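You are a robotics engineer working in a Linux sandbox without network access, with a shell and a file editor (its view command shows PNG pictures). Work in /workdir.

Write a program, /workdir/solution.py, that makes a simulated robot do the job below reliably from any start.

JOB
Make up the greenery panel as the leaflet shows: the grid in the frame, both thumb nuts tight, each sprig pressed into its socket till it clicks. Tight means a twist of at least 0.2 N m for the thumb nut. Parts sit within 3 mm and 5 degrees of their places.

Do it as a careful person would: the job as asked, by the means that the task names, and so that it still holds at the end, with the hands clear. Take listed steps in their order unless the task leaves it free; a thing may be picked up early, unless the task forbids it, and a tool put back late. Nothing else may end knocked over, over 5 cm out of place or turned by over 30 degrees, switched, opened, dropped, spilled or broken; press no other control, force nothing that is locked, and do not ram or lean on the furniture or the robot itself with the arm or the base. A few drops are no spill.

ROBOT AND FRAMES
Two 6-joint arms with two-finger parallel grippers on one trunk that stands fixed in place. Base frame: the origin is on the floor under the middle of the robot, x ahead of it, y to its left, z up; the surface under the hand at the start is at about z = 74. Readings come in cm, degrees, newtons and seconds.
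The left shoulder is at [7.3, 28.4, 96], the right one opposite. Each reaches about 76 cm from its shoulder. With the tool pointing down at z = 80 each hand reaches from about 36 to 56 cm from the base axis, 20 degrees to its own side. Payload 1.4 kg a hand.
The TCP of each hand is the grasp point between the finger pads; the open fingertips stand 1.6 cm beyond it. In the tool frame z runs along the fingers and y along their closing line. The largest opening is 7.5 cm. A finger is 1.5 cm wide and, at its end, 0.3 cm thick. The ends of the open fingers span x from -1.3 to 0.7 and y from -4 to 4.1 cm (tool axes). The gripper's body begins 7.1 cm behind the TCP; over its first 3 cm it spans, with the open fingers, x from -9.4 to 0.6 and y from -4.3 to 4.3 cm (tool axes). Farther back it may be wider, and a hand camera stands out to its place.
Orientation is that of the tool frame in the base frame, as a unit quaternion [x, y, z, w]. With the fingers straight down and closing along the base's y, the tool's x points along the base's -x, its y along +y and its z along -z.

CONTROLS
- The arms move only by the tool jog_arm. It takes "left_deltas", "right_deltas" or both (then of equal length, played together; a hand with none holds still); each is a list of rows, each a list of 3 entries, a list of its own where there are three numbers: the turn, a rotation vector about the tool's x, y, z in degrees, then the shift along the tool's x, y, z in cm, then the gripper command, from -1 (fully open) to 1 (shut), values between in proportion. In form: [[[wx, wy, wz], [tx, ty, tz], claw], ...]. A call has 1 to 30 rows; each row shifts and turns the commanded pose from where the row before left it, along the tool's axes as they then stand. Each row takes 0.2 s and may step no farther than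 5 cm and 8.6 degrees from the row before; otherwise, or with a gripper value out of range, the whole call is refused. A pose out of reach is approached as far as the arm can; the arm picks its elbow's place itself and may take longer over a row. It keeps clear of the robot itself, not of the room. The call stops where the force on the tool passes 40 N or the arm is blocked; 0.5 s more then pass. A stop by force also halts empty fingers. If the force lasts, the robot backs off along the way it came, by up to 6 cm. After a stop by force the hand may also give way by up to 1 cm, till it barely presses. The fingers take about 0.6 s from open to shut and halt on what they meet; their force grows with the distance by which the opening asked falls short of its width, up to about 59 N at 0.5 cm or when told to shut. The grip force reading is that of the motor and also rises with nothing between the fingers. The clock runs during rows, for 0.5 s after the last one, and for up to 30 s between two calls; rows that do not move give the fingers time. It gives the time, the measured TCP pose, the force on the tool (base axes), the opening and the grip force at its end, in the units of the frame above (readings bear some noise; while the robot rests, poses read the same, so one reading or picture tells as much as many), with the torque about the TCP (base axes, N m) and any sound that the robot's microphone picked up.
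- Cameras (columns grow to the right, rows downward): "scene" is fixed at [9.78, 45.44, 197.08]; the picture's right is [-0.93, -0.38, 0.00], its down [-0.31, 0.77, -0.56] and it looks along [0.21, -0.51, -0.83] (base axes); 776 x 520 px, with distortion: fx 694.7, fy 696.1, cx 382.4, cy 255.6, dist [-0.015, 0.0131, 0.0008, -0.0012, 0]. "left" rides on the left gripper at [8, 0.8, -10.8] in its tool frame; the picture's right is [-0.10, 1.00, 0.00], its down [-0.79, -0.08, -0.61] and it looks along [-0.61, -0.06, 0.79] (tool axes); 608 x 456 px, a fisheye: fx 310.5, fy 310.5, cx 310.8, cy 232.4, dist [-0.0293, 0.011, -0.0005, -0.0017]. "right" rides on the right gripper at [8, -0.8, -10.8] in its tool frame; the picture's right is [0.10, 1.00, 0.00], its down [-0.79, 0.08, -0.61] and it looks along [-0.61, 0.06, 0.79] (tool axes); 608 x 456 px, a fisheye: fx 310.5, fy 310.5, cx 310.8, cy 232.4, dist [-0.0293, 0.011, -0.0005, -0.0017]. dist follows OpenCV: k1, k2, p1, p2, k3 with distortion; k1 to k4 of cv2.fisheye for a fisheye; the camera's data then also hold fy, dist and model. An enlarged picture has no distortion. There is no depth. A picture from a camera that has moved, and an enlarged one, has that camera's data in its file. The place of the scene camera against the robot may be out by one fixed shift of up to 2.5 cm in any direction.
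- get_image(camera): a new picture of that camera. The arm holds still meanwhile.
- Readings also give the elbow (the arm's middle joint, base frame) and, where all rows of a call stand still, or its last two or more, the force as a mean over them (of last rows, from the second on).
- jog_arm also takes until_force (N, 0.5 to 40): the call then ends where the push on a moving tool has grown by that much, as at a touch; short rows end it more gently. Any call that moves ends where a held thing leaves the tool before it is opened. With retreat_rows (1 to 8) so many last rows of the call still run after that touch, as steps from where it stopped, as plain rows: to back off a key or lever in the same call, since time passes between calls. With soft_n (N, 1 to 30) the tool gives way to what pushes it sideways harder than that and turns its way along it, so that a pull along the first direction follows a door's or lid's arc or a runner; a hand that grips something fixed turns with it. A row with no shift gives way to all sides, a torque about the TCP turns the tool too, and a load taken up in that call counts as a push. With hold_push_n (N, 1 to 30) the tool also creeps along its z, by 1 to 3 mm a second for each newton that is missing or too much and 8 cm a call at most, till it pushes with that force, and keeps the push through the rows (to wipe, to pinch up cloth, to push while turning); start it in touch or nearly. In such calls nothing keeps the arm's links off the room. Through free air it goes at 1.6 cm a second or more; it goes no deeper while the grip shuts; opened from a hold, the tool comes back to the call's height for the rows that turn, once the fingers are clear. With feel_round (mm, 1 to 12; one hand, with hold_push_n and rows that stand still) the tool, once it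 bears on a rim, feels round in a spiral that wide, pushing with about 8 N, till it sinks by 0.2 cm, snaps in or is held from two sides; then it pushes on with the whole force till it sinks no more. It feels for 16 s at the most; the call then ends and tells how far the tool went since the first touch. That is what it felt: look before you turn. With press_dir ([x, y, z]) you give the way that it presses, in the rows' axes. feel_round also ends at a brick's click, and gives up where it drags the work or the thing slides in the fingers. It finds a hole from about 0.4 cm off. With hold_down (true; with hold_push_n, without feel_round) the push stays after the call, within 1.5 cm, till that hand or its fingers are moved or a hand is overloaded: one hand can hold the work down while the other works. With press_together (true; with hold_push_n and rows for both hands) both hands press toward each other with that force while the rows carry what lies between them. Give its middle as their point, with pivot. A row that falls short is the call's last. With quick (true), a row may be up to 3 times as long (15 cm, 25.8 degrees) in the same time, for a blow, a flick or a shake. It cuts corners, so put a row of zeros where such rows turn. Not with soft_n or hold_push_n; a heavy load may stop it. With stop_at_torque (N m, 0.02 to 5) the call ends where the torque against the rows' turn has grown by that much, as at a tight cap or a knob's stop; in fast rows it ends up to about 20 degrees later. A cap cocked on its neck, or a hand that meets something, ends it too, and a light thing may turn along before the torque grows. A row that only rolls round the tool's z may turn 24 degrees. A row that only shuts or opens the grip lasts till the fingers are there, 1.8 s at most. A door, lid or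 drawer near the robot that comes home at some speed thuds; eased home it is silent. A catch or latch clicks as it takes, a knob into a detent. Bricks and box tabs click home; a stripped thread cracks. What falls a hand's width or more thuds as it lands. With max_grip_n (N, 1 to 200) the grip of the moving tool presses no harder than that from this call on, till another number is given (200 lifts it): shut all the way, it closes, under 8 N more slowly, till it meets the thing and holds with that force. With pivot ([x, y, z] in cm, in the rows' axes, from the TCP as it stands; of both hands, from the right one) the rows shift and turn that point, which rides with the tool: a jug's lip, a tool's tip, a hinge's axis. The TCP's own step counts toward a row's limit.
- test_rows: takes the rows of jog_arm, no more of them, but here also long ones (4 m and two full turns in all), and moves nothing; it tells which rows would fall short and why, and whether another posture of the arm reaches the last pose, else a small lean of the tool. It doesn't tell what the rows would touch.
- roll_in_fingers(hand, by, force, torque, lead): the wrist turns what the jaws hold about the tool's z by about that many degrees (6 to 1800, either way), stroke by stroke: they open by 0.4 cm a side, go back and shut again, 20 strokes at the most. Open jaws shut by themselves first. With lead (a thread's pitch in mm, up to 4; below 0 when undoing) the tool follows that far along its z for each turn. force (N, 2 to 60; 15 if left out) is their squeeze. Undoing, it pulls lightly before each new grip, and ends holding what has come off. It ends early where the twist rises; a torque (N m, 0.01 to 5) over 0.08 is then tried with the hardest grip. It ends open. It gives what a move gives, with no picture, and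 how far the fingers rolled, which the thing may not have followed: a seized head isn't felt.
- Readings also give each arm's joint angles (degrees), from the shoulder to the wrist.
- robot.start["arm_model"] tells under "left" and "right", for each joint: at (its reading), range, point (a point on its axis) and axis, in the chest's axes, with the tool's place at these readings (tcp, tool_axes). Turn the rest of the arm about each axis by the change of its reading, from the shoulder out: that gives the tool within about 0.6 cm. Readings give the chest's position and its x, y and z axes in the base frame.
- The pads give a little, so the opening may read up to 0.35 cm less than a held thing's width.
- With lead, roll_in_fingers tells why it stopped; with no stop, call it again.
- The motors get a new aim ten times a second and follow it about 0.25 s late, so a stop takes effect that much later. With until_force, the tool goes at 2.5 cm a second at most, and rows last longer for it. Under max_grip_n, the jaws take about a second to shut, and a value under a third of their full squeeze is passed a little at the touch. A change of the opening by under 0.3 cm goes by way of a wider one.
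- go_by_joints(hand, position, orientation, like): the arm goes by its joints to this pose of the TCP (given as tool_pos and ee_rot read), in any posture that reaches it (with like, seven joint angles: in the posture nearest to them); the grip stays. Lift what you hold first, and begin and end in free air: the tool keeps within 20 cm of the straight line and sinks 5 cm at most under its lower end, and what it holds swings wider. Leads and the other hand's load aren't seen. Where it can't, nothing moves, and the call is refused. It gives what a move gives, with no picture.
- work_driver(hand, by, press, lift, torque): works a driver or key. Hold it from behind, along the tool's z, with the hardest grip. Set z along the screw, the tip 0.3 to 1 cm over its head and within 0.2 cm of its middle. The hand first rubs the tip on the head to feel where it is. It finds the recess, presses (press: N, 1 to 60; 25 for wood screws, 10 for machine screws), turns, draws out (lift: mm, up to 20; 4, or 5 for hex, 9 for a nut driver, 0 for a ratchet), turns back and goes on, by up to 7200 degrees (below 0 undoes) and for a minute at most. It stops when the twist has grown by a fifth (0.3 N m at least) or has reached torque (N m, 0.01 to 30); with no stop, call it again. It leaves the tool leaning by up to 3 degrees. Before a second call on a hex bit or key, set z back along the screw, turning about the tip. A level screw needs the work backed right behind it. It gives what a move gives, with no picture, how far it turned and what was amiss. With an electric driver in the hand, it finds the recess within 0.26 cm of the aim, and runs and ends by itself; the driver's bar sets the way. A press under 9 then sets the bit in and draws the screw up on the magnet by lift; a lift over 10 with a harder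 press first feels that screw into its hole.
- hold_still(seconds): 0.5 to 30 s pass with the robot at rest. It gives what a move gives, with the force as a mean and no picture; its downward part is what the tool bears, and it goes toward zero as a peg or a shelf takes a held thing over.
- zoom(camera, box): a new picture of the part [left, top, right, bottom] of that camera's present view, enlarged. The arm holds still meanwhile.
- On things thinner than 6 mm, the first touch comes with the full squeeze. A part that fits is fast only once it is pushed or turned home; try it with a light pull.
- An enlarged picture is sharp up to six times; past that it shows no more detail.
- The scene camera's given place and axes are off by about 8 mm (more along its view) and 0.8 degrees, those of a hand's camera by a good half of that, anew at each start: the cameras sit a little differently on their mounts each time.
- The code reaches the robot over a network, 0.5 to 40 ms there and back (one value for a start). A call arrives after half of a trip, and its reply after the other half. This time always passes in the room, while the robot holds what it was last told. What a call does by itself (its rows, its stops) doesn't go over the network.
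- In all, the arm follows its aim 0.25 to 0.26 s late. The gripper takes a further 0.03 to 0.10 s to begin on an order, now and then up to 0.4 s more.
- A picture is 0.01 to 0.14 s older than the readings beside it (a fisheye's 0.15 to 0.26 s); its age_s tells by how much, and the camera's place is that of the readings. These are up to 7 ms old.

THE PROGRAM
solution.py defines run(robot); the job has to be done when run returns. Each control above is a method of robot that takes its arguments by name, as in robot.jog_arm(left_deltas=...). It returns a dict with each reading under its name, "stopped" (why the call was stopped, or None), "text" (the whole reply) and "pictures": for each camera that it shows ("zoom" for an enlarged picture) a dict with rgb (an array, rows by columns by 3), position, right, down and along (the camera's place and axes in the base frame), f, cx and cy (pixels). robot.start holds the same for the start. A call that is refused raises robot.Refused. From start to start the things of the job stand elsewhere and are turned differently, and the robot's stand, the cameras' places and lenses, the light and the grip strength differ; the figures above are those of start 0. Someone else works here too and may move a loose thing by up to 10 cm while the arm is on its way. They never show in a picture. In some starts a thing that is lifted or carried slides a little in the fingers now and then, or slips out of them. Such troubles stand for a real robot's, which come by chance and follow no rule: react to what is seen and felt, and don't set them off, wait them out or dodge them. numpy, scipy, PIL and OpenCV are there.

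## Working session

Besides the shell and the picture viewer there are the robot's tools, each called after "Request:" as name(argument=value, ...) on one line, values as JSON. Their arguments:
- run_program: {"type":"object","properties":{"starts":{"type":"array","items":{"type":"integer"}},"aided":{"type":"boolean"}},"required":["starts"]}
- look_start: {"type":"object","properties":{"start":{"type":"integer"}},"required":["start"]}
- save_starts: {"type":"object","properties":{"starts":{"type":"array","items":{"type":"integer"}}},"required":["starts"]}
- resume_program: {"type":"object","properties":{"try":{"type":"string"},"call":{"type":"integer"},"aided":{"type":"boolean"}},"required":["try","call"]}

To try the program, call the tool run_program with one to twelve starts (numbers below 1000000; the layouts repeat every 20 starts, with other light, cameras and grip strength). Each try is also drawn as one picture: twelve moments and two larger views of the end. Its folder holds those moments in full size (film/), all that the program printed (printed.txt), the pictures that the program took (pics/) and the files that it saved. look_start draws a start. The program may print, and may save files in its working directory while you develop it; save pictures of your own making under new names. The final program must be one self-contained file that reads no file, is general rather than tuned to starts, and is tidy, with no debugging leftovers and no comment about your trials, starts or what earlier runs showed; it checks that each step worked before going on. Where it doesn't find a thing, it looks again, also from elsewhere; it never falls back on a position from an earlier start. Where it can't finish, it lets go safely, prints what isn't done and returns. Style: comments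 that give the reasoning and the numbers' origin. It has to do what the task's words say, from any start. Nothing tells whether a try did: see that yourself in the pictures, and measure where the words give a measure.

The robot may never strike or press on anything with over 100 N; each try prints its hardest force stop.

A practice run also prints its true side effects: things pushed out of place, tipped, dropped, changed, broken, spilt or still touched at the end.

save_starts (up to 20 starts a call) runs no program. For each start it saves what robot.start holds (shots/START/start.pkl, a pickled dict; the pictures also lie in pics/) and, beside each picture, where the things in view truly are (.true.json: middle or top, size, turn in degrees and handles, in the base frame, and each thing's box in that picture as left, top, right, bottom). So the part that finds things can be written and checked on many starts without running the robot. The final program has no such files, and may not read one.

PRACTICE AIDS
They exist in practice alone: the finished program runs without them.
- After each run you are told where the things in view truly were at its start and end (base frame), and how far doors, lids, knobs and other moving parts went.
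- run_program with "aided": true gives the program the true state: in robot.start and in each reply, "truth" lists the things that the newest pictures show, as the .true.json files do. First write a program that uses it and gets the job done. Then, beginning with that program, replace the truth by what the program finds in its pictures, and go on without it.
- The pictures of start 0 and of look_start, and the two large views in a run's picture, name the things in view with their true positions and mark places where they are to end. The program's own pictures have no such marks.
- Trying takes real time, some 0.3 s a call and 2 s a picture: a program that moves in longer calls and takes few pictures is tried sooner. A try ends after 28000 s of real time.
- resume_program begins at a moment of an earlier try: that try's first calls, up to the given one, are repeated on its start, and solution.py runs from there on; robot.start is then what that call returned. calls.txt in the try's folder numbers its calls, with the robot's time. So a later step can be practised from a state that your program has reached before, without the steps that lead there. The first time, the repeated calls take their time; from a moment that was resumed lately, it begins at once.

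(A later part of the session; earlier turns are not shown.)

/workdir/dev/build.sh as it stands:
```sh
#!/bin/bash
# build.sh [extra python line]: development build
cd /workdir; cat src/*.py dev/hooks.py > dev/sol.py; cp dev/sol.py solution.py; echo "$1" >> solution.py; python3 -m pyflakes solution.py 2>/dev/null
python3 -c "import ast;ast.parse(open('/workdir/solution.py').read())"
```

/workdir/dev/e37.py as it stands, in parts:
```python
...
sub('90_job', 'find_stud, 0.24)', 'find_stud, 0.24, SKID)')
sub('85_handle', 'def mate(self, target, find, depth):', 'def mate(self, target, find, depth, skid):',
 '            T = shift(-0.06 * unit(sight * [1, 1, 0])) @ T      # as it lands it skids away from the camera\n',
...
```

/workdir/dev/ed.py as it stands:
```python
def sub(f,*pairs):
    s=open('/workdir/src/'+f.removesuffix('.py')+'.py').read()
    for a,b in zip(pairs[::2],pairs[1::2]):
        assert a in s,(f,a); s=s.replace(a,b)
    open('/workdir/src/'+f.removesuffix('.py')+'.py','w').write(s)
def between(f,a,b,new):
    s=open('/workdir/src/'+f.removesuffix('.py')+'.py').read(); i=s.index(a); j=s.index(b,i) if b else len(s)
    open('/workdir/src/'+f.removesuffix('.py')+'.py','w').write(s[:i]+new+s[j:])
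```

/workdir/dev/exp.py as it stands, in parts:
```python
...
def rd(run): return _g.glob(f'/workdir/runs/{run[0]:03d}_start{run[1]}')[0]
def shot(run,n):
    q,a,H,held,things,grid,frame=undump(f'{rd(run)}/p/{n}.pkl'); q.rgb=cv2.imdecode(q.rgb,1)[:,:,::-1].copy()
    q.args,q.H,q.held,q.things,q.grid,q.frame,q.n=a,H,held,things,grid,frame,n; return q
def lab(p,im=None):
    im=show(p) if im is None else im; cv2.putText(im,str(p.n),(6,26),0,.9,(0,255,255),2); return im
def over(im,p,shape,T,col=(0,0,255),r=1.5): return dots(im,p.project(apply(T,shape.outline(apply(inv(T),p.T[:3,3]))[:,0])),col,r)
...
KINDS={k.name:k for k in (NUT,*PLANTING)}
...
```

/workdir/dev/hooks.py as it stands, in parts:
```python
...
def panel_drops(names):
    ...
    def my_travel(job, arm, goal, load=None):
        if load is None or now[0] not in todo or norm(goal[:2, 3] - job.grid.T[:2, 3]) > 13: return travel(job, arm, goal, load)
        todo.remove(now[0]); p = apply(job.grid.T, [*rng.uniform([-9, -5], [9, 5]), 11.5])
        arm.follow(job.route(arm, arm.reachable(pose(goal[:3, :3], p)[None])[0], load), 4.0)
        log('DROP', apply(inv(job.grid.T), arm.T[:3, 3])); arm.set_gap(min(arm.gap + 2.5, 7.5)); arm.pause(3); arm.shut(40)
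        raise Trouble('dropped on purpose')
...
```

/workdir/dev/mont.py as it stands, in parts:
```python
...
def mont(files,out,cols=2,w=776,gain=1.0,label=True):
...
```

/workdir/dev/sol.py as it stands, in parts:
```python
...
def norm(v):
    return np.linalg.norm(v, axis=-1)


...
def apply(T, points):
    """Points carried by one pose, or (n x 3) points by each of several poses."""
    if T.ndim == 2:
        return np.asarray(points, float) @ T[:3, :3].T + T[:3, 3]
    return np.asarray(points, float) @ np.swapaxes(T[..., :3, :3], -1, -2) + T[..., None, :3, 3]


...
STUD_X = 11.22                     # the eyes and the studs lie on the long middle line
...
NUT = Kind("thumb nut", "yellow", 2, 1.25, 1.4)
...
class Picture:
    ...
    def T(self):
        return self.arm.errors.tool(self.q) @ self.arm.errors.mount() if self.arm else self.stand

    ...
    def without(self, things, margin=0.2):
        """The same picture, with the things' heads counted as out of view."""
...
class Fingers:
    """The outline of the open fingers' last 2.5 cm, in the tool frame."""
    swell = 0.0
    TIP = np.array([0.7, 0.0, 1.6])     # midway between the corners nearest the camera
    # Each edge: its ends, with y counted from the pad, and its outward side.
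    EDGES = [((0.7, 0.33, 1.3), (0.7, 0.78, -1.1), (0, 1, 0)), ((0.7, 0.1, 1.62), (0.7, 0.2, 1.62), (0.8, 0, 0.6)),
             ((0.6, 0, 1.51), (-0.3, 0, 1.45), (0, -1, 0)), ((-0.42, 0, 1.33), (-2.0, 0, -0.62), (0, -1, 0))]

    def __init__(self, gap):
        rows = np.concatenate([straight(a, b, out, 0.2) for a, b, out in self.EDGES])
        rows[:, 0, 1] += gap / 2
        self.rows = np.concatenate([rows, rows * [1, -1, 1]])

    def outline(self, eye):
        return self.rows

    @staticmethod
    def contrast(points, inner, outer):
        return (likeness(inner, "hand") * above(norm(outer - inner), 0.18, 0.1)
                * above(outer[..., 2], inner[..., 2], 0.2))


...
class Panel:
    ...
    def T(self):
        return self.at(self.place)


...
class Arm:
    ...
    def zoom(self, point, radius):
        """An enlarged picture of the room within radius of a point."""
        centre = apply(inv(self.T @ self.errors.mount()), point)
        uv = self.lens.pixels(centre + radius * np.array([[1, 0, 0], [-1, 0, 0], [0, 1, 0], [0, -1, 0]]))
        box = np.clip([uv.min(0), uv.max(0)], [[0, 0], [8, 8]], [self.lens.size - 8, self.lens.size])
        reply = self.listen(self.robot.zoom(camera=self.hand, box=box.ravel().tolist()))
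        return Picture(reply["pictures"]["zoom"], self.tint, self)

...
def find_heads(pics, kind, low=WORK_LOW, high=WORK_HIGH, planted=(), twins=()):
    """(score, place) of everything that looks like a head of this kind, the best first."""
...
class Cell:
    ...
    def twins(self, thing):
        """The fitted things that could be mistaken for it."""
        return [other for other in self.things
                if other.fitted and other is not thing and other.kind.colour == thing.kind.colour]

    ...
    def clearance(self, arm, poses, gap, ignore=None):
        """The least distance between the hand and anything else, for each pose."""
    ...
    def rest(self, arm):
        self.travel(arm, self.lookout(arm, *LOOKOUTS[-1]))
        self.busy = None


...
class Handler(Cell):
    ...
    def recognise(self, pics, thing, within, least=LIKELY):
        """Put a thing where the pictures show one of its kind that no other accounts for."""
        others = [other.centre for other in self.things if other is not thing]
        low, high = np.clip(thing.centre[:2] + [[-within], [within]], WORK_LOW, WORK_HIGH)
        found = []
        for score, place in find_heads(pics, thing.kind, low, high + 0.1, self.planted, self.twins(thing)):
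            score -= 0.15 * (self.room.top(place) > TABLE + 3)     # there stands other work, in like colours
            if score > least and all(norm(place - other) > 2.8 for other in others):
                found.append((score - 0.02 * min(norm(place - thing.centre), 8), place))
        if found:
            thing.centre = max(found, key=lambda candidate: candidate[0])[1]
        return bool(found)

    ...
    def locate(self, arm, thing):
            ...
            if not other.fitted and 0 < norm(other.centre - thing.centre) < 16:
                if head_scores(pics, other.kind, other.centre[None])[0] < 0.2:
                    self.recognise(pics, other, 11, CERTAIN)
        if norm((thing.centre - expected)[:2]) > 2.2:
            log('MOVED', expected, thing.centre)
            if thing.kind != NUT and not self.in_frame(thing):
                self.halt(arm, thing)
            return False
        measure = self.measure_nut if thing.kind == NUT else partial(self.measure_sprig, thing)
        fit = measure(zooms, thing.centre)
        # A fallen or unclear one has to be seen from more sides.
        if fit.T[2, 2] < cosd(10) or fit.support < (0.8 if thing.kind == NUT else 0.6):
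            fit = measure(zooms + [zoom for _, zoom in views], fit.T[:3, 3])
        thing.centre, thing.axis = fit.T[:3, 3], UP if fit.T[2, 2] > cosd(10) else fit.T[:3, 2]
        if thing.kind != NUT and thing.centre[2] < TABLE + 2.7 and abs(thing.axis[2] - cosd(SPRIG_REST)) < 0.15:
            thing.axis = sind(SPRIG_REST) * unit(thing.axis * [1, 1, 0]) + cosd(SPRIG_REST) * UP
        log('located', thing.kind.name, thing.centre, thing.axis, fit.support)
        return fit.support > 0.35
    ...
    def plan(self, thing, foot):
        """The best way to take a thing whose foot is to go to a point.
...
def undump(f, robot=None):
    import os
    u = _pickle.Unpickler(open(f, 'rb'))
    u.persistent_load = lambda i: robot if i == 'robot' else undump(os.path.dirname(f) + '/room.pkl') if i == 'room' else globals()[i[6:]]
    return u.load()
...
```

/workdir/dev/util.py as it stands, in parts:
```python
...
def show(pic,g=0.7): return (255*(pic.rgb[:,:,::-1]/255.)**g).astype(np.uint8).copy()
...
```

View /workdir/view/a.png

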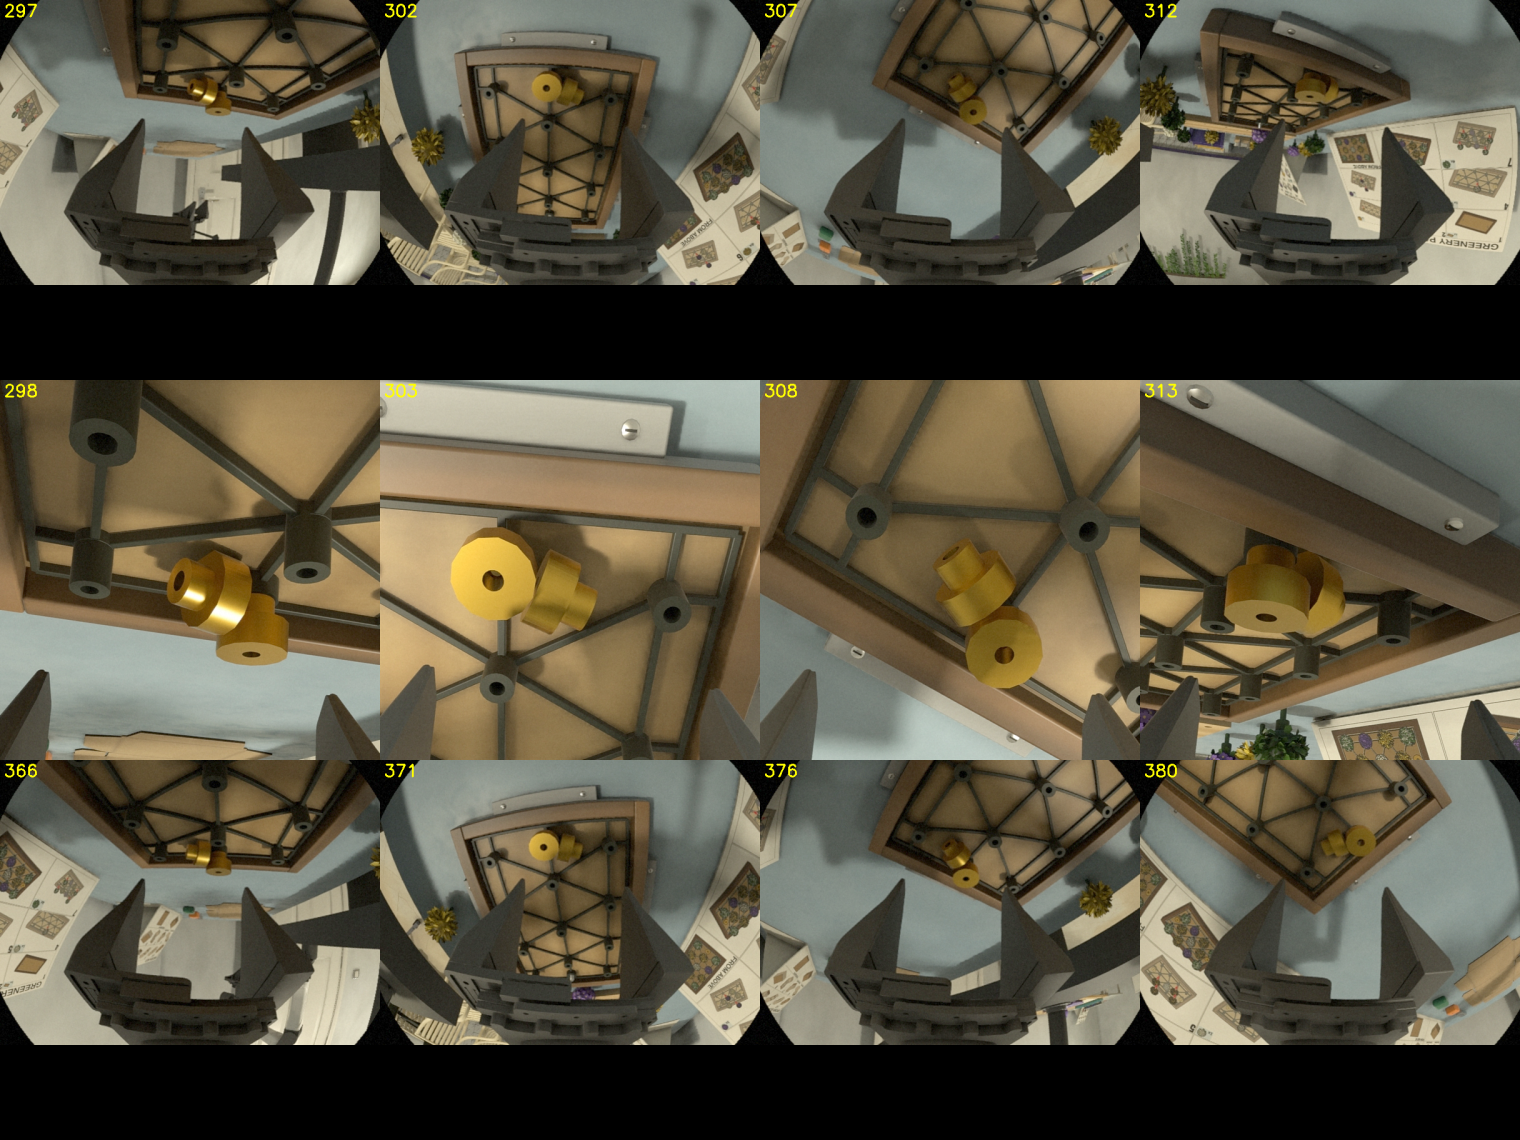

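```bash
cd /workdir/dev && cat > e38.py <<'EOF'
from ed import *
sub('85_handle',
'''        others = [other.centre for other in self.things if other is not thing]
''','''        # The place of a fitted one is known well enough to tell it from one that lies against it.
        others = [(other.centre, 1.25 * other.kind.radius if other.fitted else 2.8)
                  for other in self.things if other is not thing]
''',
'all(norm(place - other) > 2.8 for other in others)', 'all(norm(place - centre) > apart for centre, apart in others)',
'''        measure = self.measure_nut if thing.kind == NUT else partial(self.measure_sprig, thing)
''','''        measure = partial(self.measure_nut if thing.kind == NUT else self.measure_sprig, thing)
''',
'''    @staticmethod
    def measure_nut(zooms, centre):
        """The best fit of a nut in any of the ways in which it can rest."""
        fits = []
''','''    def measure_nut(self, thing, zooms, centre):
        """The best fit of a nut in any of the ways in which it can rest."""
        fits, zooms = [], [zoom.without(self.twins(thing)) for zoom in zooms]
''')
EOF
python3 e38.py && ./build.sh "STEP_CALLS=700" && cat > t49.py <<'EOF'
from exp import *
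import sol
sol.log=lambda *a: None
run=(49,160)
J,_,_=undump(sorted(glob.glob(rd(run)+'/cp*.pkl'))[0]) if 'glob' in dir() else undump(rd(run)+'/cp13.pkl')
ims=[]
for ns in ((297,302,307,312),(366,371,376,380),(503,507,511,515)):
    pics=[shot(run,n) for n in ns]; zooms=[shot(run,n+1) for n in ns]; p=pics[-1]
    for t in p.things: t.kind=KINDS[t.kind.name]
    J.things,J.grid,J.busy=p.things,p.grid,p.arm; J.arms[1]=p.arm
    th=[t for t in J.things if t.kind==NUT and not t.fitted][0]; fx=[t for t in J.things if t.fitted][0]
    print('start',th.centre,fx.centre)
    for k in (2,3,4):
        print(k,[(round(s,2),c) for s,c in find_heads(pics[:k],NUT,th.centre[:2]-6,th.centre[:2]+6,(),J.twins(th))])
        if J.recognise(pics[:k],th,13): break
    print(k,th.centre)
    f=J.measure_nut(th,zooms[:k],th.centre); print(f.support,f.T[:3,3],f.T[:3,2])
    f=J.measure_nut(th,zooms,f.T[:3,3]); print(f.support,f.T[:3,3],f.T[:3,2])
    th.centre,th.axis=f.T[:3,3],f.T[:3,2]
    pl=J.plan(th,apply(J.grid.T,[-STUD_X,0,1.8])); T=th.T@pl.grip; print(pl.cost,pl.arm.hand,T[:3,2],T[:3,1],J.clearance(pl.arm,T,3.6,th))
    ims+=[lab(z,over(show(z),z,Nut,f.T)) for z in zooms]
mont(ims,'/workdir/view/a.png',4,380)
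EOF
python3 t49.py
```

```text
start [ 41.64 -16.41  75.4 ] [ 39.34 -16.08  77.11]
2 [(np.float64(0.87), array([ 41.14, -16.91,  75.4 ]))]
2 [ 41.14 -16.91  75.4 ]
0.8493305512084854 [ 40.9  -16.82  75.98] [-0.95  0.32  0.  ]
0.7758557641683793 [ 40.89 -16.78  76.02] [-0.93  0.36  0.04]
10.251615420137957 right [ 0.8  -0.1  -0.59] [0.35 0.88 0.33] 0.20932842341854996
start [ 41.5 -17.   75.4] [ 39.34 -16.08  77.11]
2 [(np.float64(0.92), array([ 41. , -16.5,  76.3]))]
2 [ 41.  -16.5  76.3]
0.8597847358121331 [ 40.92 -16.82  75.99] [-0.94  0.34  0.  ]
0.8546305063205911 [ 40.9  -16.78  76.05] [-0.94  0.34 -0.01]
10.849687889682922 right [ 0.84 -0.09 -0.54] [0.32 0.88 0.34] 0.17237158762625104
start [ 41.5 -17.5  75.4] [ 39.34 -16.08  77.11]
2 [(np.float64(0.82), array([ 41. , -17. ,  76.3]))]
2 [ 41.  -17.   76.3]
0.7553830227743271 [ 40.98 -16.87  76.08] [-0.92  0.38 -0.  ]
0.8093802224399239 [ 40.97 -16.78  76.  ] [-0.94  0.35 -0.04]
15.664103479830858 right [ 0.29  0.07 -0.96] [0.34 0.93 0.17] 0.29730138182640076
```

View /workdir/view/a.png

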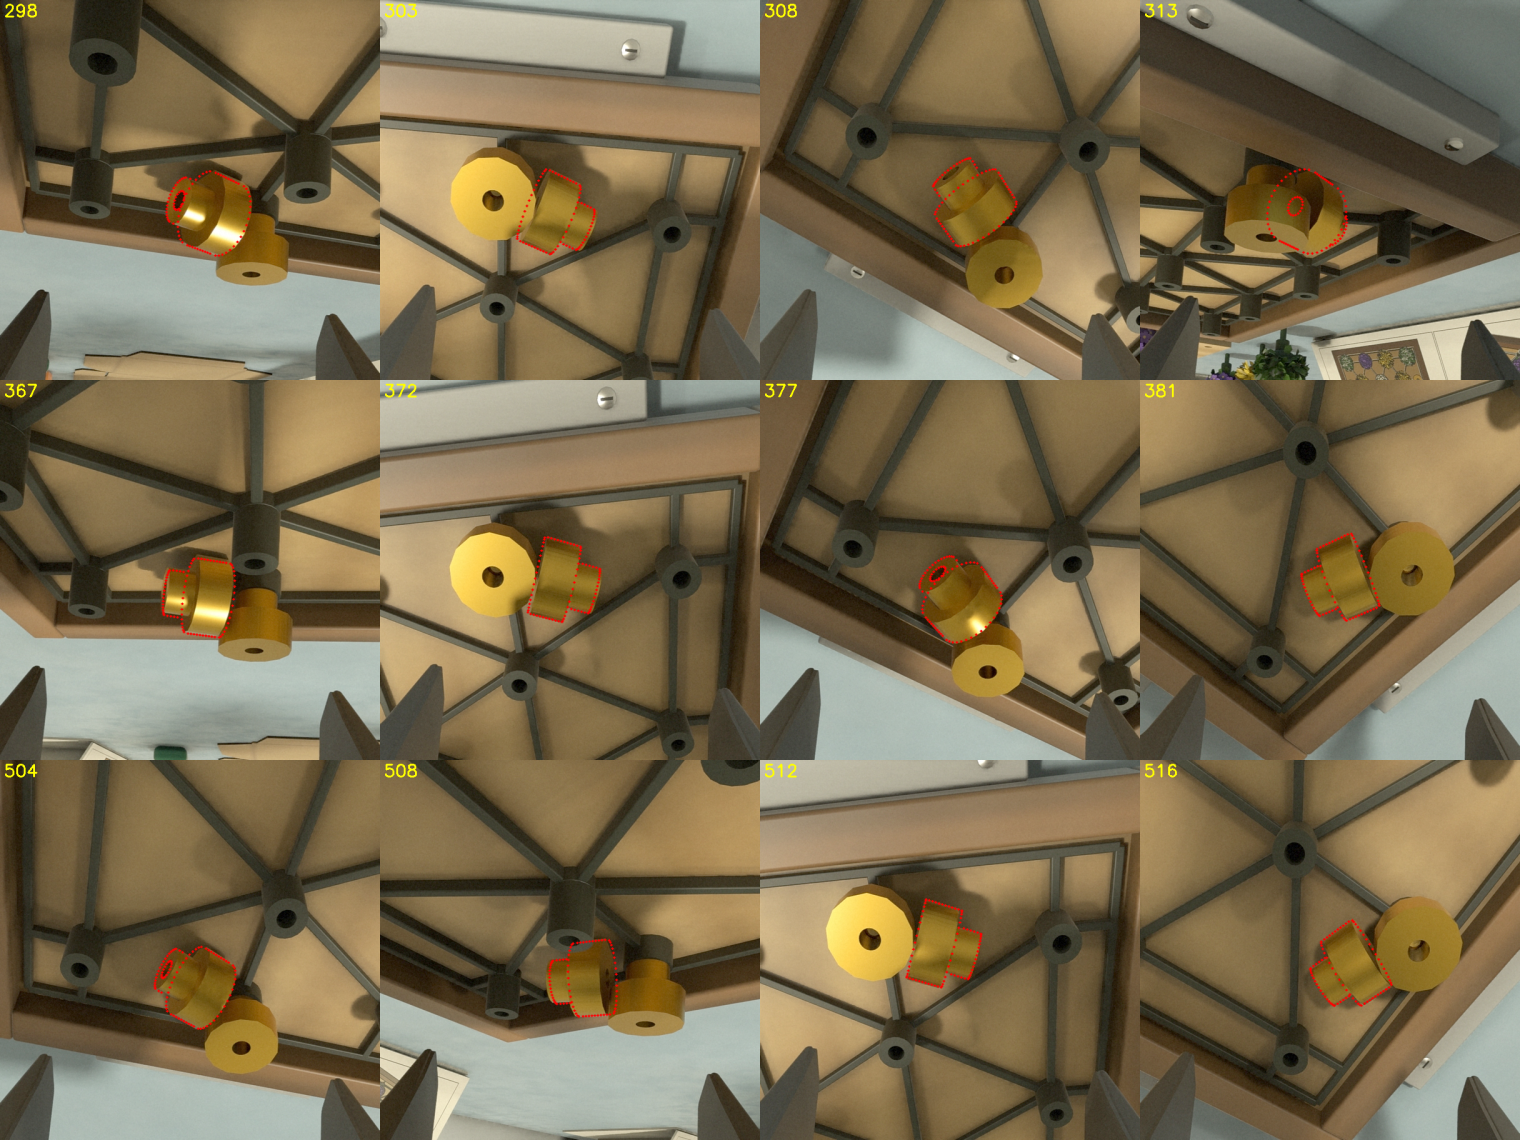

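```bash
cd /workdir/dev && sed -i 's/\[\*rng.uniform(\[-9, -5\], \[9, 5\]), 11.5\]/[*rng.uniform([-11, -6], [11, 6]), 7 if job.held.kind == NUT else 11.5]/' hooks.py && ./build.sh "STEP_CALLS=600
SKIP=('sprig',)
if START!=160: panel_drops([N1,N2])"
```

```text
(no output)
```

Request:
run_program(starts=[160,147,148,149,170,171,172,173])

```text
start 160: the program ran to its end; ended at 637 s after 346 calls; force stops 0; side effects: none; picture: runs/050_start160/film.png
truly, at the start (base frame, cm): lattice grid middle [33.5, 7.9, 74.9], turned 166.0 degrees; thumb nut middle [52.9, -20.1, 75.0], turned -101.0 degrees; thumb nut middle [45.5, -8.5, 75.0], turned -46.0 degrees; boxwood sprig middle [19.4, -61.2, 76.7], turned 84.0 degrees; purple flower sprig middle [40.7, -46.0, 76.0], turned -112.0 degrees; yellow grass sprig middle [23.2, -24.3, 76.7], turned 147.0 degrees; boxwood sprig middle [43.3, -56.3, 77.1], turned -90.0 degrees; yellow grass sprig middle [43.1, -63.9, 76.7], turned 93.0 degrees; white flower sprig middle [17.7, -51.4, 76.7], turned -16.0 degrees; yellow grass sprig middle [55.3, -51.9, 76.7], turned 165.0 degrees; boxwood sprig middle [22.5, -35.9, 76.7], turned 11.0 degrees; yellow grass sprig middle [27.8, -68.4, 76.8], turned 0.0 degrees; purple flower sprig middle [55.0, -61.3, 76.7], turned 136.0 degrees; boxwood sprig middle [53.0, -42.7, 76.7], turned -97.0 degrees; sprig holder middle [35.2, -53.0, 74.8], turned -90.0 degrees; purple tier middle [25.7, -75.0, 76.5], turned -90.0 degrees
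truly, at the end (base frame, cm): lattice grid middle [39.2, -27.9, 75.8], turned 89.0 degrees; thumb nut middle [39.1, -39.2, 76.7], turned -150.0 degrees; thumb nut middle [39.3, -16.8, 76.7], turned 34.0 degrees; boxwood sprig middle [19.4, -61.2, 76.7], turned 84.0 degrees; purple flower sprig middle [40.7, -46.0, 76.0], turned -112.0 degrees; yellow grass sprig middle [23.2, -24.3, 76.7], turned 147.0 degrees; boxwood sprig middle [43.3, -56.3, 77.1], turned -90.0 degrees; yellow grass sprig middle [43.1, -63.9, 76.7], turned 93.0 degrees; white flower sprig middle [17.7, -51.4, 76.7], turned -16.0 degrees; yellow grass sprig middle [55.3, -51.9, 76.7], turned 165.0 degrees; boxwood sprig middle [22.5, -35.9, 76.7], turned 11.0 degrees; yellow grass sprig middle [27.8, -68.4, 76.8], turned 0.0 degrees; purple flower sprig middle [55.0, -61.3, 76.7], turned 136.0 degrees; boxwood sprig middle [53.0, -42.7, 76.7], turned -97.0 degrees; brown box right back ear middle [21.5, 46.0, 74.1], turned to 0.0 degrees (shut 90.0, open 0.0); brown box right lid wing middle [22.5, 34.9, 74.1], turned to 0.0 degrees (shut 90.0, open 0.0)
truly, parts that move: brown box lid flap turns from 90 (shut) to 0 (open) degrees: 0 at the start, 0 to 0 on the way, 0 at the end; brown box right lid wing turns from 90 (shut) to 0 (open) degrees: 0 at the start, 0 to 0 on the way, 0 at the end; brown box lid turns from 90 (shut) to 0 (open) degrees: 0 at the start, 0 to 0 on the way, 0 at the end; brown box left lid wing turns from 90 (shut) to 0 (open) degrees: 0 at the start, 0 to 0 on the way, 0 at the end; brown box back wall turns from 90 (shut) to 0 (open) degrees: -0 at the start, -0 to -0 on the way, -0 at the end; brown box right back ear turns from 90 (shut) to 0 (open) degrees: 0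 at the start, 0 to 0 on the way, 0 at the end
The panel is made up.

start 147: the program ran to its end; ended at 1104 s after 676 calls; force stops 0; side effects: none; picture: runs/050_start147/film.png
truly, at the start (base frame, cm): lattice grid middle [47.3, 21.6, 74.9], turned -4.0 degrees; thumb nut middle [62.9, -11.0, 75.0], turned -10.0 degrees; thumb nut middle [32.3, 3.1, 75.0], turned 17.0 degrees; boxwood sprig middle [51.8, -43.0, 76.7], turned -165.0 degrees; purple flower sprig middle [70.7, -38.9, 76.7], turned 139.0 degrees; yellow grass sprig middle [31.7, -29.7, 77.1], turned -90.0 degrees; boxwood sprig middle [53.3, -36.3, 77.1], turned -90.0 degrees; yellow grass sprig middle [47.9, -36.3, 77.1], turned -90.0 degrees; white flower sprig middle [37.1, -44.3, 76.7], turned -85.0 degrees; yellow grass sprig middle [71.1, -32.8, 76.7], turned 101.0 degrees; boxwood sprig middle [43.7, -44.7, 76.7], turned 6.0 degrees; yellow grass sprig middle [33.1, -21.5, 76.7], turned 153.0 degrees; purple flower sprig middle [30.4, -41.6, 76.7], turned -27.0 degrees; boxwood sprig middle [51.9, -26.9, 76.7], turned 53.0 degrees; sprig holder middle [45.2, -33.0, 74.8], turned -90.0 degrees; purple tier middle [35.7, -55.0, 76.5], turned -90.0 degrees
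truly, at the end (base frame, cm): lattice grid middle [49.2, -8.1, 75.8], turned -90.0 degrees; thumb nut middle [49.2, -19.2, 76.7], turned -64.0 degrees; thumb nut middle [49.3, 3.2, 76.7], turned -91.0 degrees; boxwood sprig middle [51.8, -43.0, 76.7], turned -165.0 degrees; purple flower sprig middle [70.7, -38.9, 76.7], turned 139.0 degrees; yellow grass sprig middle [31.7, -29.7, 77.1], turned -90.0 degrees; boxwood sprig middle [53.3, -36.3, 77.1], turned -90.0 degrees; yellow grass sprig middle [47.9, -36.3, 77.1], turned -90.0 degrees; white flower sprig middle [37.1, -44.3, 76.7], turned -85.0 degrees; yellow grass sprig middle [71.1, -32.8, 76.7], turned 101.0 degrees; boxwood sprig middle [43.7, -44.7, 76.7], turned 6.0 degrees; yellow grass sprig middle [33.1, -21.5, 76.7], turned 153.0 degrees; purple flower sprig middle [30.4, -41.6, 76.7], turned -27.0 degrees; boxwood sprig middle [51.9, -26.9, 76.7], turned 53.0 degrees; brown box right lid wing middle [32.5, 54.9, 74.1], turned to 0.0 degrees (shut 90.0, open 0.0); purple tier middle [35.7, -55.0, 76.5], turned -90.0 degrees
truly, parts that move: brown box lid flap turns from 90 (shut) to 0 (open) degrees: 0 at the start, 0 to 0 on the way, 0 at the end; brown box right lid wing turns from 90 (shut) to 0 (open) degrees: 0 at the start, 0 to 0 on the way, 0 at the end
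thumb nut 1: dropped on purpose
thumb nut 2: dropped on purpose
thumb nut 2: the thumb nut has turned in the fingers
The panel is made up.

start 148: the program ran to its end; ended at 1057 s after 624 calls; force stops 0; side effects: none; picture: runs/050_start148/film.png
truly, at the start (base frame, cm): lattice grid middle [47.7, 14.0, 74.9], turned 156.0 degrees; thumb nut middle [28.2, -7.3, 75.0], turned 143.0 degrees; thumb nut middle [32.5, -15.7, 75.0], turned -112.0 degrees; boxwood sprig middle [35.8, -52.1, 76.7], turned -176.0 degrees; purple flower sprig middle [47.9, -39.7, 77.1], turned -90.0 degrees; yellow grass sprig middle [52.6, -55.3, 76.7], turned -6.0 degrees; boxwood sprig middle [60.7, -55.1, 76.7], turned 123.0 degrees; yellow grass sprig middle [26.1, -42.2, 76.7], turned -70.0 degrees; white flower sprig middle [32.6, -30.8, 76.8], turned 150.0 degrees; yellow grass sprig middle [64.6, -42.6, 76.7], turned 86.0 degrees; boxwood sprig middle [28.8, -51.1, 76.7], turned -125.0 degrees; yellow grass sprig middle [30.2, -27.6, 76.7], turned -23.0 degrees; purple flower sprig middle [44.1, -54.6, 76.7], turned -55.0 degrees; boxwood sprig middle [63.1, -24.5, 76.7], turned -167.0 degrees; sprig holder middle [45.2, -43.0, 74.8], turned -90.0 degrees; wall frame middle [49.2, -18.0, 75.3], turned -90.0 degrees
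truly, at the end (base frame, cm): lattice grid middle [49.2, -18.0, 75.8], turned 89.0 degrees; thumb nut middle [49.3, -6.9, 76.7], turned 106.0 degrees; thumb nut middle [49.0, -29.3, 76.7], turned 155.0 degrees; boxwood sprig middle [35.8, -52.1, 76.7], turned -176.0 degrees; purple flower sprig middle [47.9, -39.7, 77.1], turned -90.0 degrees; yellow grass sprig middle [52.6, -55.3, 76.7], turned -6.0 degrees; boxwood sprig middle [60.7, -55.1, 76.7], turned 123.0 degrees; yellow grass sprig middle [26.1, -42.2, 76.7], turned -70.0 degrees; white flower sprig middle [31.8, -30.6, 76.7], turned 152.0 degrees; yellow grass sprig middle [64.6, -42.6, 76.7], turned 86.0 degrees; boxwood sprig middle [28.8, -51.1, 76.7], turned -125.0 degrees; yellow grass sprig middle [30.2, -27.6, 76.8], turned -23.0 degrees; purple flower sprig middle [44.1, -54.6, 76.7], turned -55.0 degrees; boxwood sprig middle [63.1, -24.5, 76.7], turned -167.0 degrees; brown box right lid wing middle [32.5, 44.9, 74.1], turned to 0.0 degrees (shut 90.0, open 0.0); brown box right back ear middle [31.5, 56.0, 74.1], turned to 0.0 degrees (shut 90.0, open 0.0)
truly, parts that move: brown box lid flap turns from 90 (shut) to 0 (open) degrees: 0 at the start, 0 to 0 on the way, 0 at the end; brown box right lid wing turns from 90 (shut) to 0 (open) degrees: 0 at the start, 0 to 0 on the way, 0 at the end; brown box lid turns from 90 (shut) to 0 (open) degrees: 0 at the start, 0 to 0 on the way, 0 at the end; brown box right back ear turns from 90 (shut) to 0 (open) degrees: 0 at the start, 0 to 0 on the way, 0 at the end
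thumb nut 1: dropped on purpose
thumb nut 2: dropped on purpose
The panel is made up.

start 149: the program ran to its end; ended at 867 s after 476 calls; force stops 0; side effects: none; picture: runs/050_start149/film.png
truly, at the start (base frame, cm): lattice grid middle [39.3, 23.4, 74.9], turned 7.0 degrees; thumb nut middle [24.4, -4.1, 75.0], turned 35.0 degrees; thumb nut middle [30.9, -10.5, 75.0], turned 115.0 degrees; boxwood sprig middle [32.1, -31.3, 77.1], turned -90.0 degrees; purple flower sprig middle [45.5, -22.4, 76.7], turned 71.0 degrees; yellow grass sprig middle [24.7, -27.6, 76.6], turned 114.0 degrees; boxwood sprig middle [51.4, -33.6, 76.7], turned 102.0 degrees; yellow grass sprig middle [42.9, -31.3, 77.1], turned -90.0 degrees; white flower sprig middle [41.6, -38.9, 76.7], turned -156.0 degrees; yellow grass sprig middle [53.7, -24.7, 77.1], turned -90.0 degrees; boxwood sprig middle [23.2, -39.0, 76.7], turned -46.0 degrees; yellow grass sprig middle [66.3, -25.0, 76.7], turned 87.0 degrees; purple flower sprig middle [34.1, -21.9, 76.7], turned 142.0 degrees; boxwood sprig middle [33.0, -38.6, 76.7], turned -110.0 degrees; wall frame middle [44.2, -3.0, 75.3], turned -90.0 degrees; sprig holder middle [40.2, -28.0, 74.8], turned -90.0 degrees
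truly, at the end (base frame, cm): lattice grid middle [44.3, -3.0, 75.8], turned -91.0 degrees; thumb nut middle [44.3, 8.2, 76.7], turned 63.0 degrees; thumb nut middle [44.1, -14.2, 76.7], turned 15.0 degrees; boxwood sprig middle [32.1, -31.3, 77.1], turned -90.0 degrees; purple flower sprig middle [45.5, -22.4, 76.7], turned 71.0 degrees; yellow grass sprig middle [24.7, -27.6, 76.6], turned 114.0 degrees; boxwood sprig middle [51.4, -33.6, 76.7], turned 102.0 degrees; yellow grass sprig middle [42.9, -31.3, 77.1], turned -90.0 degrees; white flower sprig middle [41.6, -38.9, 76.7], turned -156.0 degrees; yellow grass sprig middle [53.7, -24.7, 77.1], turned -90.0 degrees; boxwood sprig middle [23.2, -39.0, 76.7], turned -46.0 degrees; yellow grass sprig middle [66.3, -25.0, 76.7], turned 87.0 degrees; purple flower sprig middle [34.1, -21.9, 76.7], turned 142.0 degrees; boxwood sprig middle [33.0, -38.6, 76.7], turned -110.0 degrees; purple tier middle [30.7, -50.0, 76.5], turned -90.0 degrees; brown box lid flap middle [37.2, 50.0, 74.1], turned to 0.0 degrees (shut 90.0, open 0.0)
truly, parts that move: brown box lid flap turns from 90 (shut) to 0 (open) degrees: 0 at the start, 0 to 0 on the way, 0 at the end; brown box right lid wing turns from 90 (shut) to 0 (open) degrees: 0 at the start, 0 to 0 on the way, 0 at the end
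thumb nut 1: dropped on purpose
thumb nut 2: dropped on purpose
The panel is made up.

start 170: the program ran to its end; ended at 1066 s after 702 calls; force stops 0; side effects: none; picture: runs/050_start170/film.png
truly, at the start (base frame, cm): lattice grid middle [43.7, 23.2, 74.9], turned 128.0 degrees; thumb nut middle [36.0, -13.5, 75.0], turned -134.0 degrees; thumb nut middle [31.0, 1.2, 75.0], turned 153.0 degrees; boxwood sprig middle [37.1, -36.3, 77.1], turned -90.0 degrees; purple flower sprig middle [31.5, -23.3, 76.7], turned 9.0 degrees; yellow grass sprig middle [43.4, -44.7, 76.7], turned -101.0 degrees; boxwood sprig middle [53.3, -36.3, 77.1], turned -90.0 degrees; yellow grass sprig middle [50.9, -26.1, 76.0], turned 68.0 degrees; white flower sprig middle [42.5, -29.7, 77.1], turned -90.0 degrees; yellow grass sprig middle [58.7, -29.7, 77.1], turned -90.0 degrees; boxwood sprig middle [27.5, -30.9, 76.7], turned -121.0 degrees; yellow grass sprig middle [42.5, -36.3, 77.1], turned -90.0 degrees; purple flower sprig middle [55.0, -43.5, 76.7], turned 142.0 degrees; boxwood sprig middle [65.1, -34.4, 76.7], turned -109.0 degrees; sprig holder middle [45.2, -33.0, 74.8], turned -90.0 degrees; wall frame middle [49.2, -8.0, 75.3], turned -90.0 degrees
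truly, at the end (base frame, cm): lattice grid middle [49.2, -7.9, 75.8], turned 90.0 degrees; thumb nut middle [36.0, -13.5, 75.0], turned -134.0 degrees; thumb nut middle [48.7, 15.8, 75.0], turned 14.0 degrees; boxwood sprig middle [37.1, -36.3, 77.1], turned -90.0 degrees; purple flower sprig middle [31.5, -23.3, 76.7], turned 9.0 degrees; yellow grass sprig middle [43.4, -44.7, 76.7], turned -101.0 degrees; boxwood sprig middle [53.3, -36.3, 77.1], turned -90.0 degrees; yellow grass sprig middle [50.9, -26.1, 76.0], turned 68.0 degrees; white flower sprig middle [42.5, -29.7, 77.1], turned -90.0 degrees; yellow grass sprig middle [58.7, -29.7, 77.1], turned -90.0 degrees; boxwood sprig middle [27.5, -30.9, 76.7], turned -121.0 degrees; yellow grass sprig middle [42.5, -36.3, 77.1], turned -90.0 degrees; purple flower sprig middle [55.0, -43.5, 76.7], turned 142.0 degrees; boxwood sprig middle [65.1, -34.4, 76.7], turned -109.0 degrees; brown box right lid wing middle [32.5, 54.9, 74.1], turned to 0.0 degrees (shut 90.0, open 0.0); purple tier middle [35.7, -55.0, 76.5], turned -90.0 degrees
truly, parts that move: brown box lid flap turns from 90 (shut) to 0 (open) degrees: 0 at the start, 0 to 0 on the way, 0 at the end; brown box right lid wing turns from 90 (shut) to 0 (open) degrees: 0 at the start, 0 to 0 on the way, 0 at the end
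thumb nut 1: dropped on purpose
thumb nut 1: what the left hand held has slipped out
thumb nut 1: what the left hand held has slipped out
thumb nut 1: the nut went down beside its stud
thumb nut 1: what the left hand held has slipped out
thumb nut 1: the nut went down beside its stud
Not done: thumb nut 1, thumb nut 2, the last check

start 171: the program ran to its end; ended at 977 s after 553 calls; force stops 0; side effects: none; picture: runs/050_start171/film.png
truly, at the start (base frame, cm): lattice grid middle [45.6, 4.1, 74.9], turned 134.0 degrees; thumb nut middle [25.4, -14.1, 75.0], turned -124.0 degrees; thumb nut middle [62.9, -43.4, 75.0], turned 126.0 degrees; boxwood sprig middle [32.1, -58.8, 76.7], turned -109.0 degrees; purple flower sprig middle [61.5, -66.6, 76.7], turned -63.0 degrees; yellow grass sprig middle [32.7, -20.0, 76.7], turned 53.0 degrees; boxwood sprig middle [53.3, -56.3, 77.1], turned -90.0 degrees; yellow grass sprig middle [32.5, -41.2, 76.7], turned -96.0 degrees; white flower sprig middle [54.0, -65.0, 76.7], turned 26.0 degrees; yellow grass sprig middle [65.3, -57.0, 76.7], turned 37.0 degrees; boxwood sprig middle [47.0, -64.4, 76.7], turned -96.0 degrees; yellow grass sprig middle [42.5, -56.3, 77.1], turned -90.0 degrees; purple flower sprig middle [30.1, -28.3, 76.7], turned 74.0 degrees; boxwood sprig middle [39.0, -45.8, 76.2], turned 145.0 degrees; purple tier middle [35.7, -75.0, 76.5], turned -90.0 degrees; sprig holder middle [45.2, -53.0, 74.8], turned -90.0 degrees
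truly, at the end (base frame, cm): lattice grid middle [49.2, -28.1, 75.8], turned -91.0 degrees; thumb nut middle [49.3, -16.8, 76.7], turned -117.0 degrees; thumb nut middle [49.1, -39.2, 76.7], turned -102.0 degrees; boxwood sprig middle [32.1, -58.8, 76.7], turned -109.0 degrees; purple flower sprig middle [61.5, -66.6, 76.7], turned -63.0 degrees; yellow grass sprig middle [32.7, -20.0, 76.7], turned 53.0 degrees; boxwood sprig middle [53.3, -56.3, 77.1], turned -90.0 degrees; yellow grass sprig middle [32.5, -41.2, 76.7], turned -96.0 degrees; white flower sprig middle [54.0, -65.0, 76.7], turned 26.0 degrees; yellow grass sprig middle [65.3, -57.0, 76.7], turned 37.0 degrees; boxwood sprig middle [47.0, -64.4, 76.7], turned -96.0 degrees; yellow grass sprig middle [42.5, -56.3, 77.1], turned -90.0 degrees; purple flower sprig middle [30.1, -28.3, 76.7], turned 74.0 degrees; boxwood sprig middle [39.0, -45.8, 76.2], turned 145.0 degrees; brown box right back ear middle [31.5, 46.0, 74.1], turned to 0.0 degrees (shut 90.0, open 0.0); brown box right lid wing middle [32.5, 34.9, 74.1], turned to 0.0 degrees (shut 90.0, open 0.0)
truly, parts that move: brown box lid flap turns from 90 (shut) to 0 (open) degrees: 0 at the start, 0 to 0 on the way, 0 at the end; brown box right lid wing turns from 90 (shut) to 0 (open) degrees: 0 at the start, 0 to 0 on the way, 0 at the end; brown box lid turns from 90 (shut) to 0 (open) degrees: 0 at the start, 0 to 0 on the way, 0 at the end; brown box right side turns from 90 (shut) to 0 (open) degrees: -0 at the start, -0 to -0 on the way, -0 at the end; brown box right back ear turns from 90 (shut) to 0 (open) degrees: 0 at the start, 0 to 0 on the way, 0 at the end
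thumb nut 1: dropped on purpose
thumb nut 1: the nut went down beside its stud
thumb nut 2: dropped on purpose
The panel is made up.

start 172: the program ran to its end; ended at 943 s after 519 calls; force stops 0; side effects: none; picture: runs/050_start172/film.png
truly, at the start (base frame, cm): lattice grid middle [41.6, 8.6, 74.9], turned -29.0 degrees; thumb nut middle [35.8, -21.7, 75.0], turned -167.0 degrees; thumb nut middle [41.9, -9.6, 75.0], turned -95.0 degrees; boxwood sprig middle [63.9, -42.8, 76.7], turned -23.0 degrees; purple flower sprig middle [30.0, -21.3, 76.7], turned 2.0 degrees; yellow grass sprig middle [25.9, -39.5, 76.7], turned -128.0 degrees; boxwood sprig middle [44.4, -62.7, 76.7], turned 180.0 degrees; yellow grass sprig middle [51.3, -66.0, 76.7], turned 52.0 degrees; white flower sprig middle [62.8, -33.4, 76.7], turned -171.0 degrees; yellow grass sprig middle [32.9, -63.7, 76.7], turned 94.0 degrees; boxwood sprig middle [33.5, -41.9, 76.7], turned -152.0 degrees; yellow grass sprig middle [28.7, -54.7, 76.7], turned -135.0 degrees; purple flower sprig middle [65.5, -64.2, 76.7], turned -155.0 degrees; boxwood sprig middle [68.0, -55.4, 76.7], turned -139.0 degrees; wall frame middle [49.2, -28.0, 75.3], turned -90.0 degrees; sprig holder middle [45.2, -53.0, 74.8], turned -90.0 degrees
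truly, at the end (base frame, cm): lattice grid middle [49.1, -28.0, 75.8], turned 90.0 degrees; thumb nut middle [49.2, -39.2, 76.7], turned 178.0 degrees; thumb nut middle [49.2, -16.8, 76.7], turned 54.0 degrees; boxwood sprig middle [63.9, -42.8, 76.7], turned -23.0 degrees; purple flower sprig middle [30.0, -21.3, 76.7], turned 2.0 degrees; yellow grass sprig middle [25.9, -39.5, 76.7], turned -128.0 degrees; boxwood sprig middle [44.4, -62.7, 76.7], turned 180.0 degrees; yellow grass sprig middle [51.3, -66.0, 76.7], turned 52.0 degrees; white flower sprig middle [62.8, -33.4, 76.7], turned -171.0 degrees; yellow grass sprig middle [32.9, -63.7, 76.7], turned 94.0 degrees; boxwood sprig middle [33.5, -41.9, 76.7], turned -152.0 degrees; yellow grass sprig middle [28.7, -54.7, 76.7], turned -135.0 degrees; purple flower sprig middle [65.5, -64.2, 76.7], turned -155.0 degrees; boxwood sprig middle [68.0, -55.4, 76.7], turned -139.0 degrees; brown box right back ear middle [31.5, 46.0, 74.1], turned to 0.0 degrees (shut 90.0, open 0.0); brown box right lid wing middle [32.5, 34.9, 74.1], turned to 0.0 degrees (shut 90.0, open 0.0)
truly, parts that move: brown box lid flap turns from 90 (shut) to 0 (open) degrees: 0 at the start, 0 to 0 on the way, 0 at the end; brown box right lid wing turns from 90 (shut) to 0 (open) degrees: 0 at the start, 0 to 0 on the way, 0 at the end; brown box lid turns from 90 (shut) to 0 (open) degrees: 0 at the start, 0 to 0 on the way, 0 at the end; brown box back wall turns from 90 (shut) to 0 (open) degrees: -0 at the start, -0 to -0 on the way, -0 at the end; brown box right side turns from 90 (shut) to 0 (open) degrees: -0 at the start, -0 to -0 on the way, -0 at the end; brown box right back ear turns from 90 (shut) to 0 (open) degrees: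 0 at the start, 0 to 0 on the way, 0 at the end
thumb nut 1: dropped on purpose
thumb nut 2: dropped on purpose
thumb nut 2: the nut went down beside its stud
The panel is made up.

start 173: the program ran to its end; ended at 1195 s after 687 calls; force stops 0; side effects: none; picture: runs/050_start173/film.png
truly, at the start (base frame, cm): lattice grid middle [47.9, 8.0, 74.9], turned -5.0 degrees; thumb nut middle [29.4, -30.6, 75.0], turned -27.0 degrees; thumb nut middle [30.3, -7.3, 75.0], turned -119.0 degrees; boxwood sprig middle [32.1, -51.3, 77.1], turned -90.0 degrees; purple flower sprig middle [36.7, -58.4, 76.7], turned -52.0 degrees; yellow grass sprig middle [55.1, -53.6, 76.7], turned -22.0 degrees; boxwood sprig middle [56.1, -44.4, 76.7], turned 102.0 degrees; yellow grass sprig middle [27.5, -58.9, 76.7], turned 57.0 degrees; white flower sprig middle [39.4, -42.1, 76.7], turned -101.0 degrees; yellow grass sprig middle [55.1, -60.7, 76.7], turned 21.0 degrees; boxwood sprig middle [26.4, -22.6, 76.7], turned -55.0 degrees; yellow grass sprig middle [37.5, -51.3, 77.1], turned -90.0 degrees; purple flower sprig middle [30.1, -42.3, 76.7], turned -5.0 degrees; purple tier middle [30.7, -70.0, 76.5], turned -90.0 degrees; drawer divider middle [43.2, -70.0, 76.1], turned -90.0 degrees; sprig holder middle [40.2, -48.0, 74.8], turned -90.0 degrees
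truly, at the end (base frame, cm): lattice grid middle [44.2, -23.1, 75.8], turned -91.0 degrees; thumb nut middle [44.1, -34.2, 76.7], turned -8.0 degrees; thumb nut middle [44.3, -11.8, 76.7], turned 162.0 degrees; boxwood sprig middle [32.1, -51.3, 77.1], turned -90.0 degrees; purple flower sprig middle [36.7, -58.4, 76.7], turned -52.0 degrees; yellow grass sprig middle [55.1, -53.6, 76.7], turned -22.0 degrees; boxwood sprig middle [56.1, -44.4, 76.7], turned 102.0 degrees; yellow grass sprig middle [27.5, -58.9, 76.7], turned 57.0 degrees; white flower sprig middle [39.4, -42.1, 76.7], turned -101.0 degrees; yellow grass sprig middle [55.1, -60.7, 76.7], turned 21.0 degrees; boxwood sprig middle [26.4, -22.6, 76.7], turned -55.0 degrees; yellow grass sprig middle [37.5, -51.3, 77.1], turned -90.0 degrees; purple flower sprig middle [30.1, -42.3, 76.7], turned -5.0 degrees; boxwood sprig middle [58.4, -32.7, 76.7], turned 111.0 degrees; brown box right lid wing middle [27.5, 39.9, 74.1], turned to 0.0 degrees (shut 90.0, open 0.0); brown box right back ear middle [26.5, 51.0, 74.1], turned to 0.0 degrees (shut 90.0, open 0.0)
truly, parts that move: brown box lid flap turns from 90 (shut) to 0 (open) degrees: 0 at the start, 0 to 0 on the way, 0 at the end; brown box right lid wing turns from 90 (shut) to 0 (open) degrees: 0 at the start, 0 to 0 on the way, 0 at the end; brown box lid turns from 90 (shut) to 0 (open) degrees: 0 at the start, 0 to 0 on the way, 0 at the end; brown box back wall turns from 90 (shut) to 0 (open) degrees: -0 at the start, -0 to -0 on the way, -0 at the end; brown box right back ear turns from 90 (shut) to 0 (open) degrees: 0 at the start, 0 to 0 on the way, 0 at the end
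thumb nut 1: dropped on purpose
thumb nut 1: a thumb nut slipped out of the fingers
thumb nut 2: dropped on purpose
The panel is made up.
```

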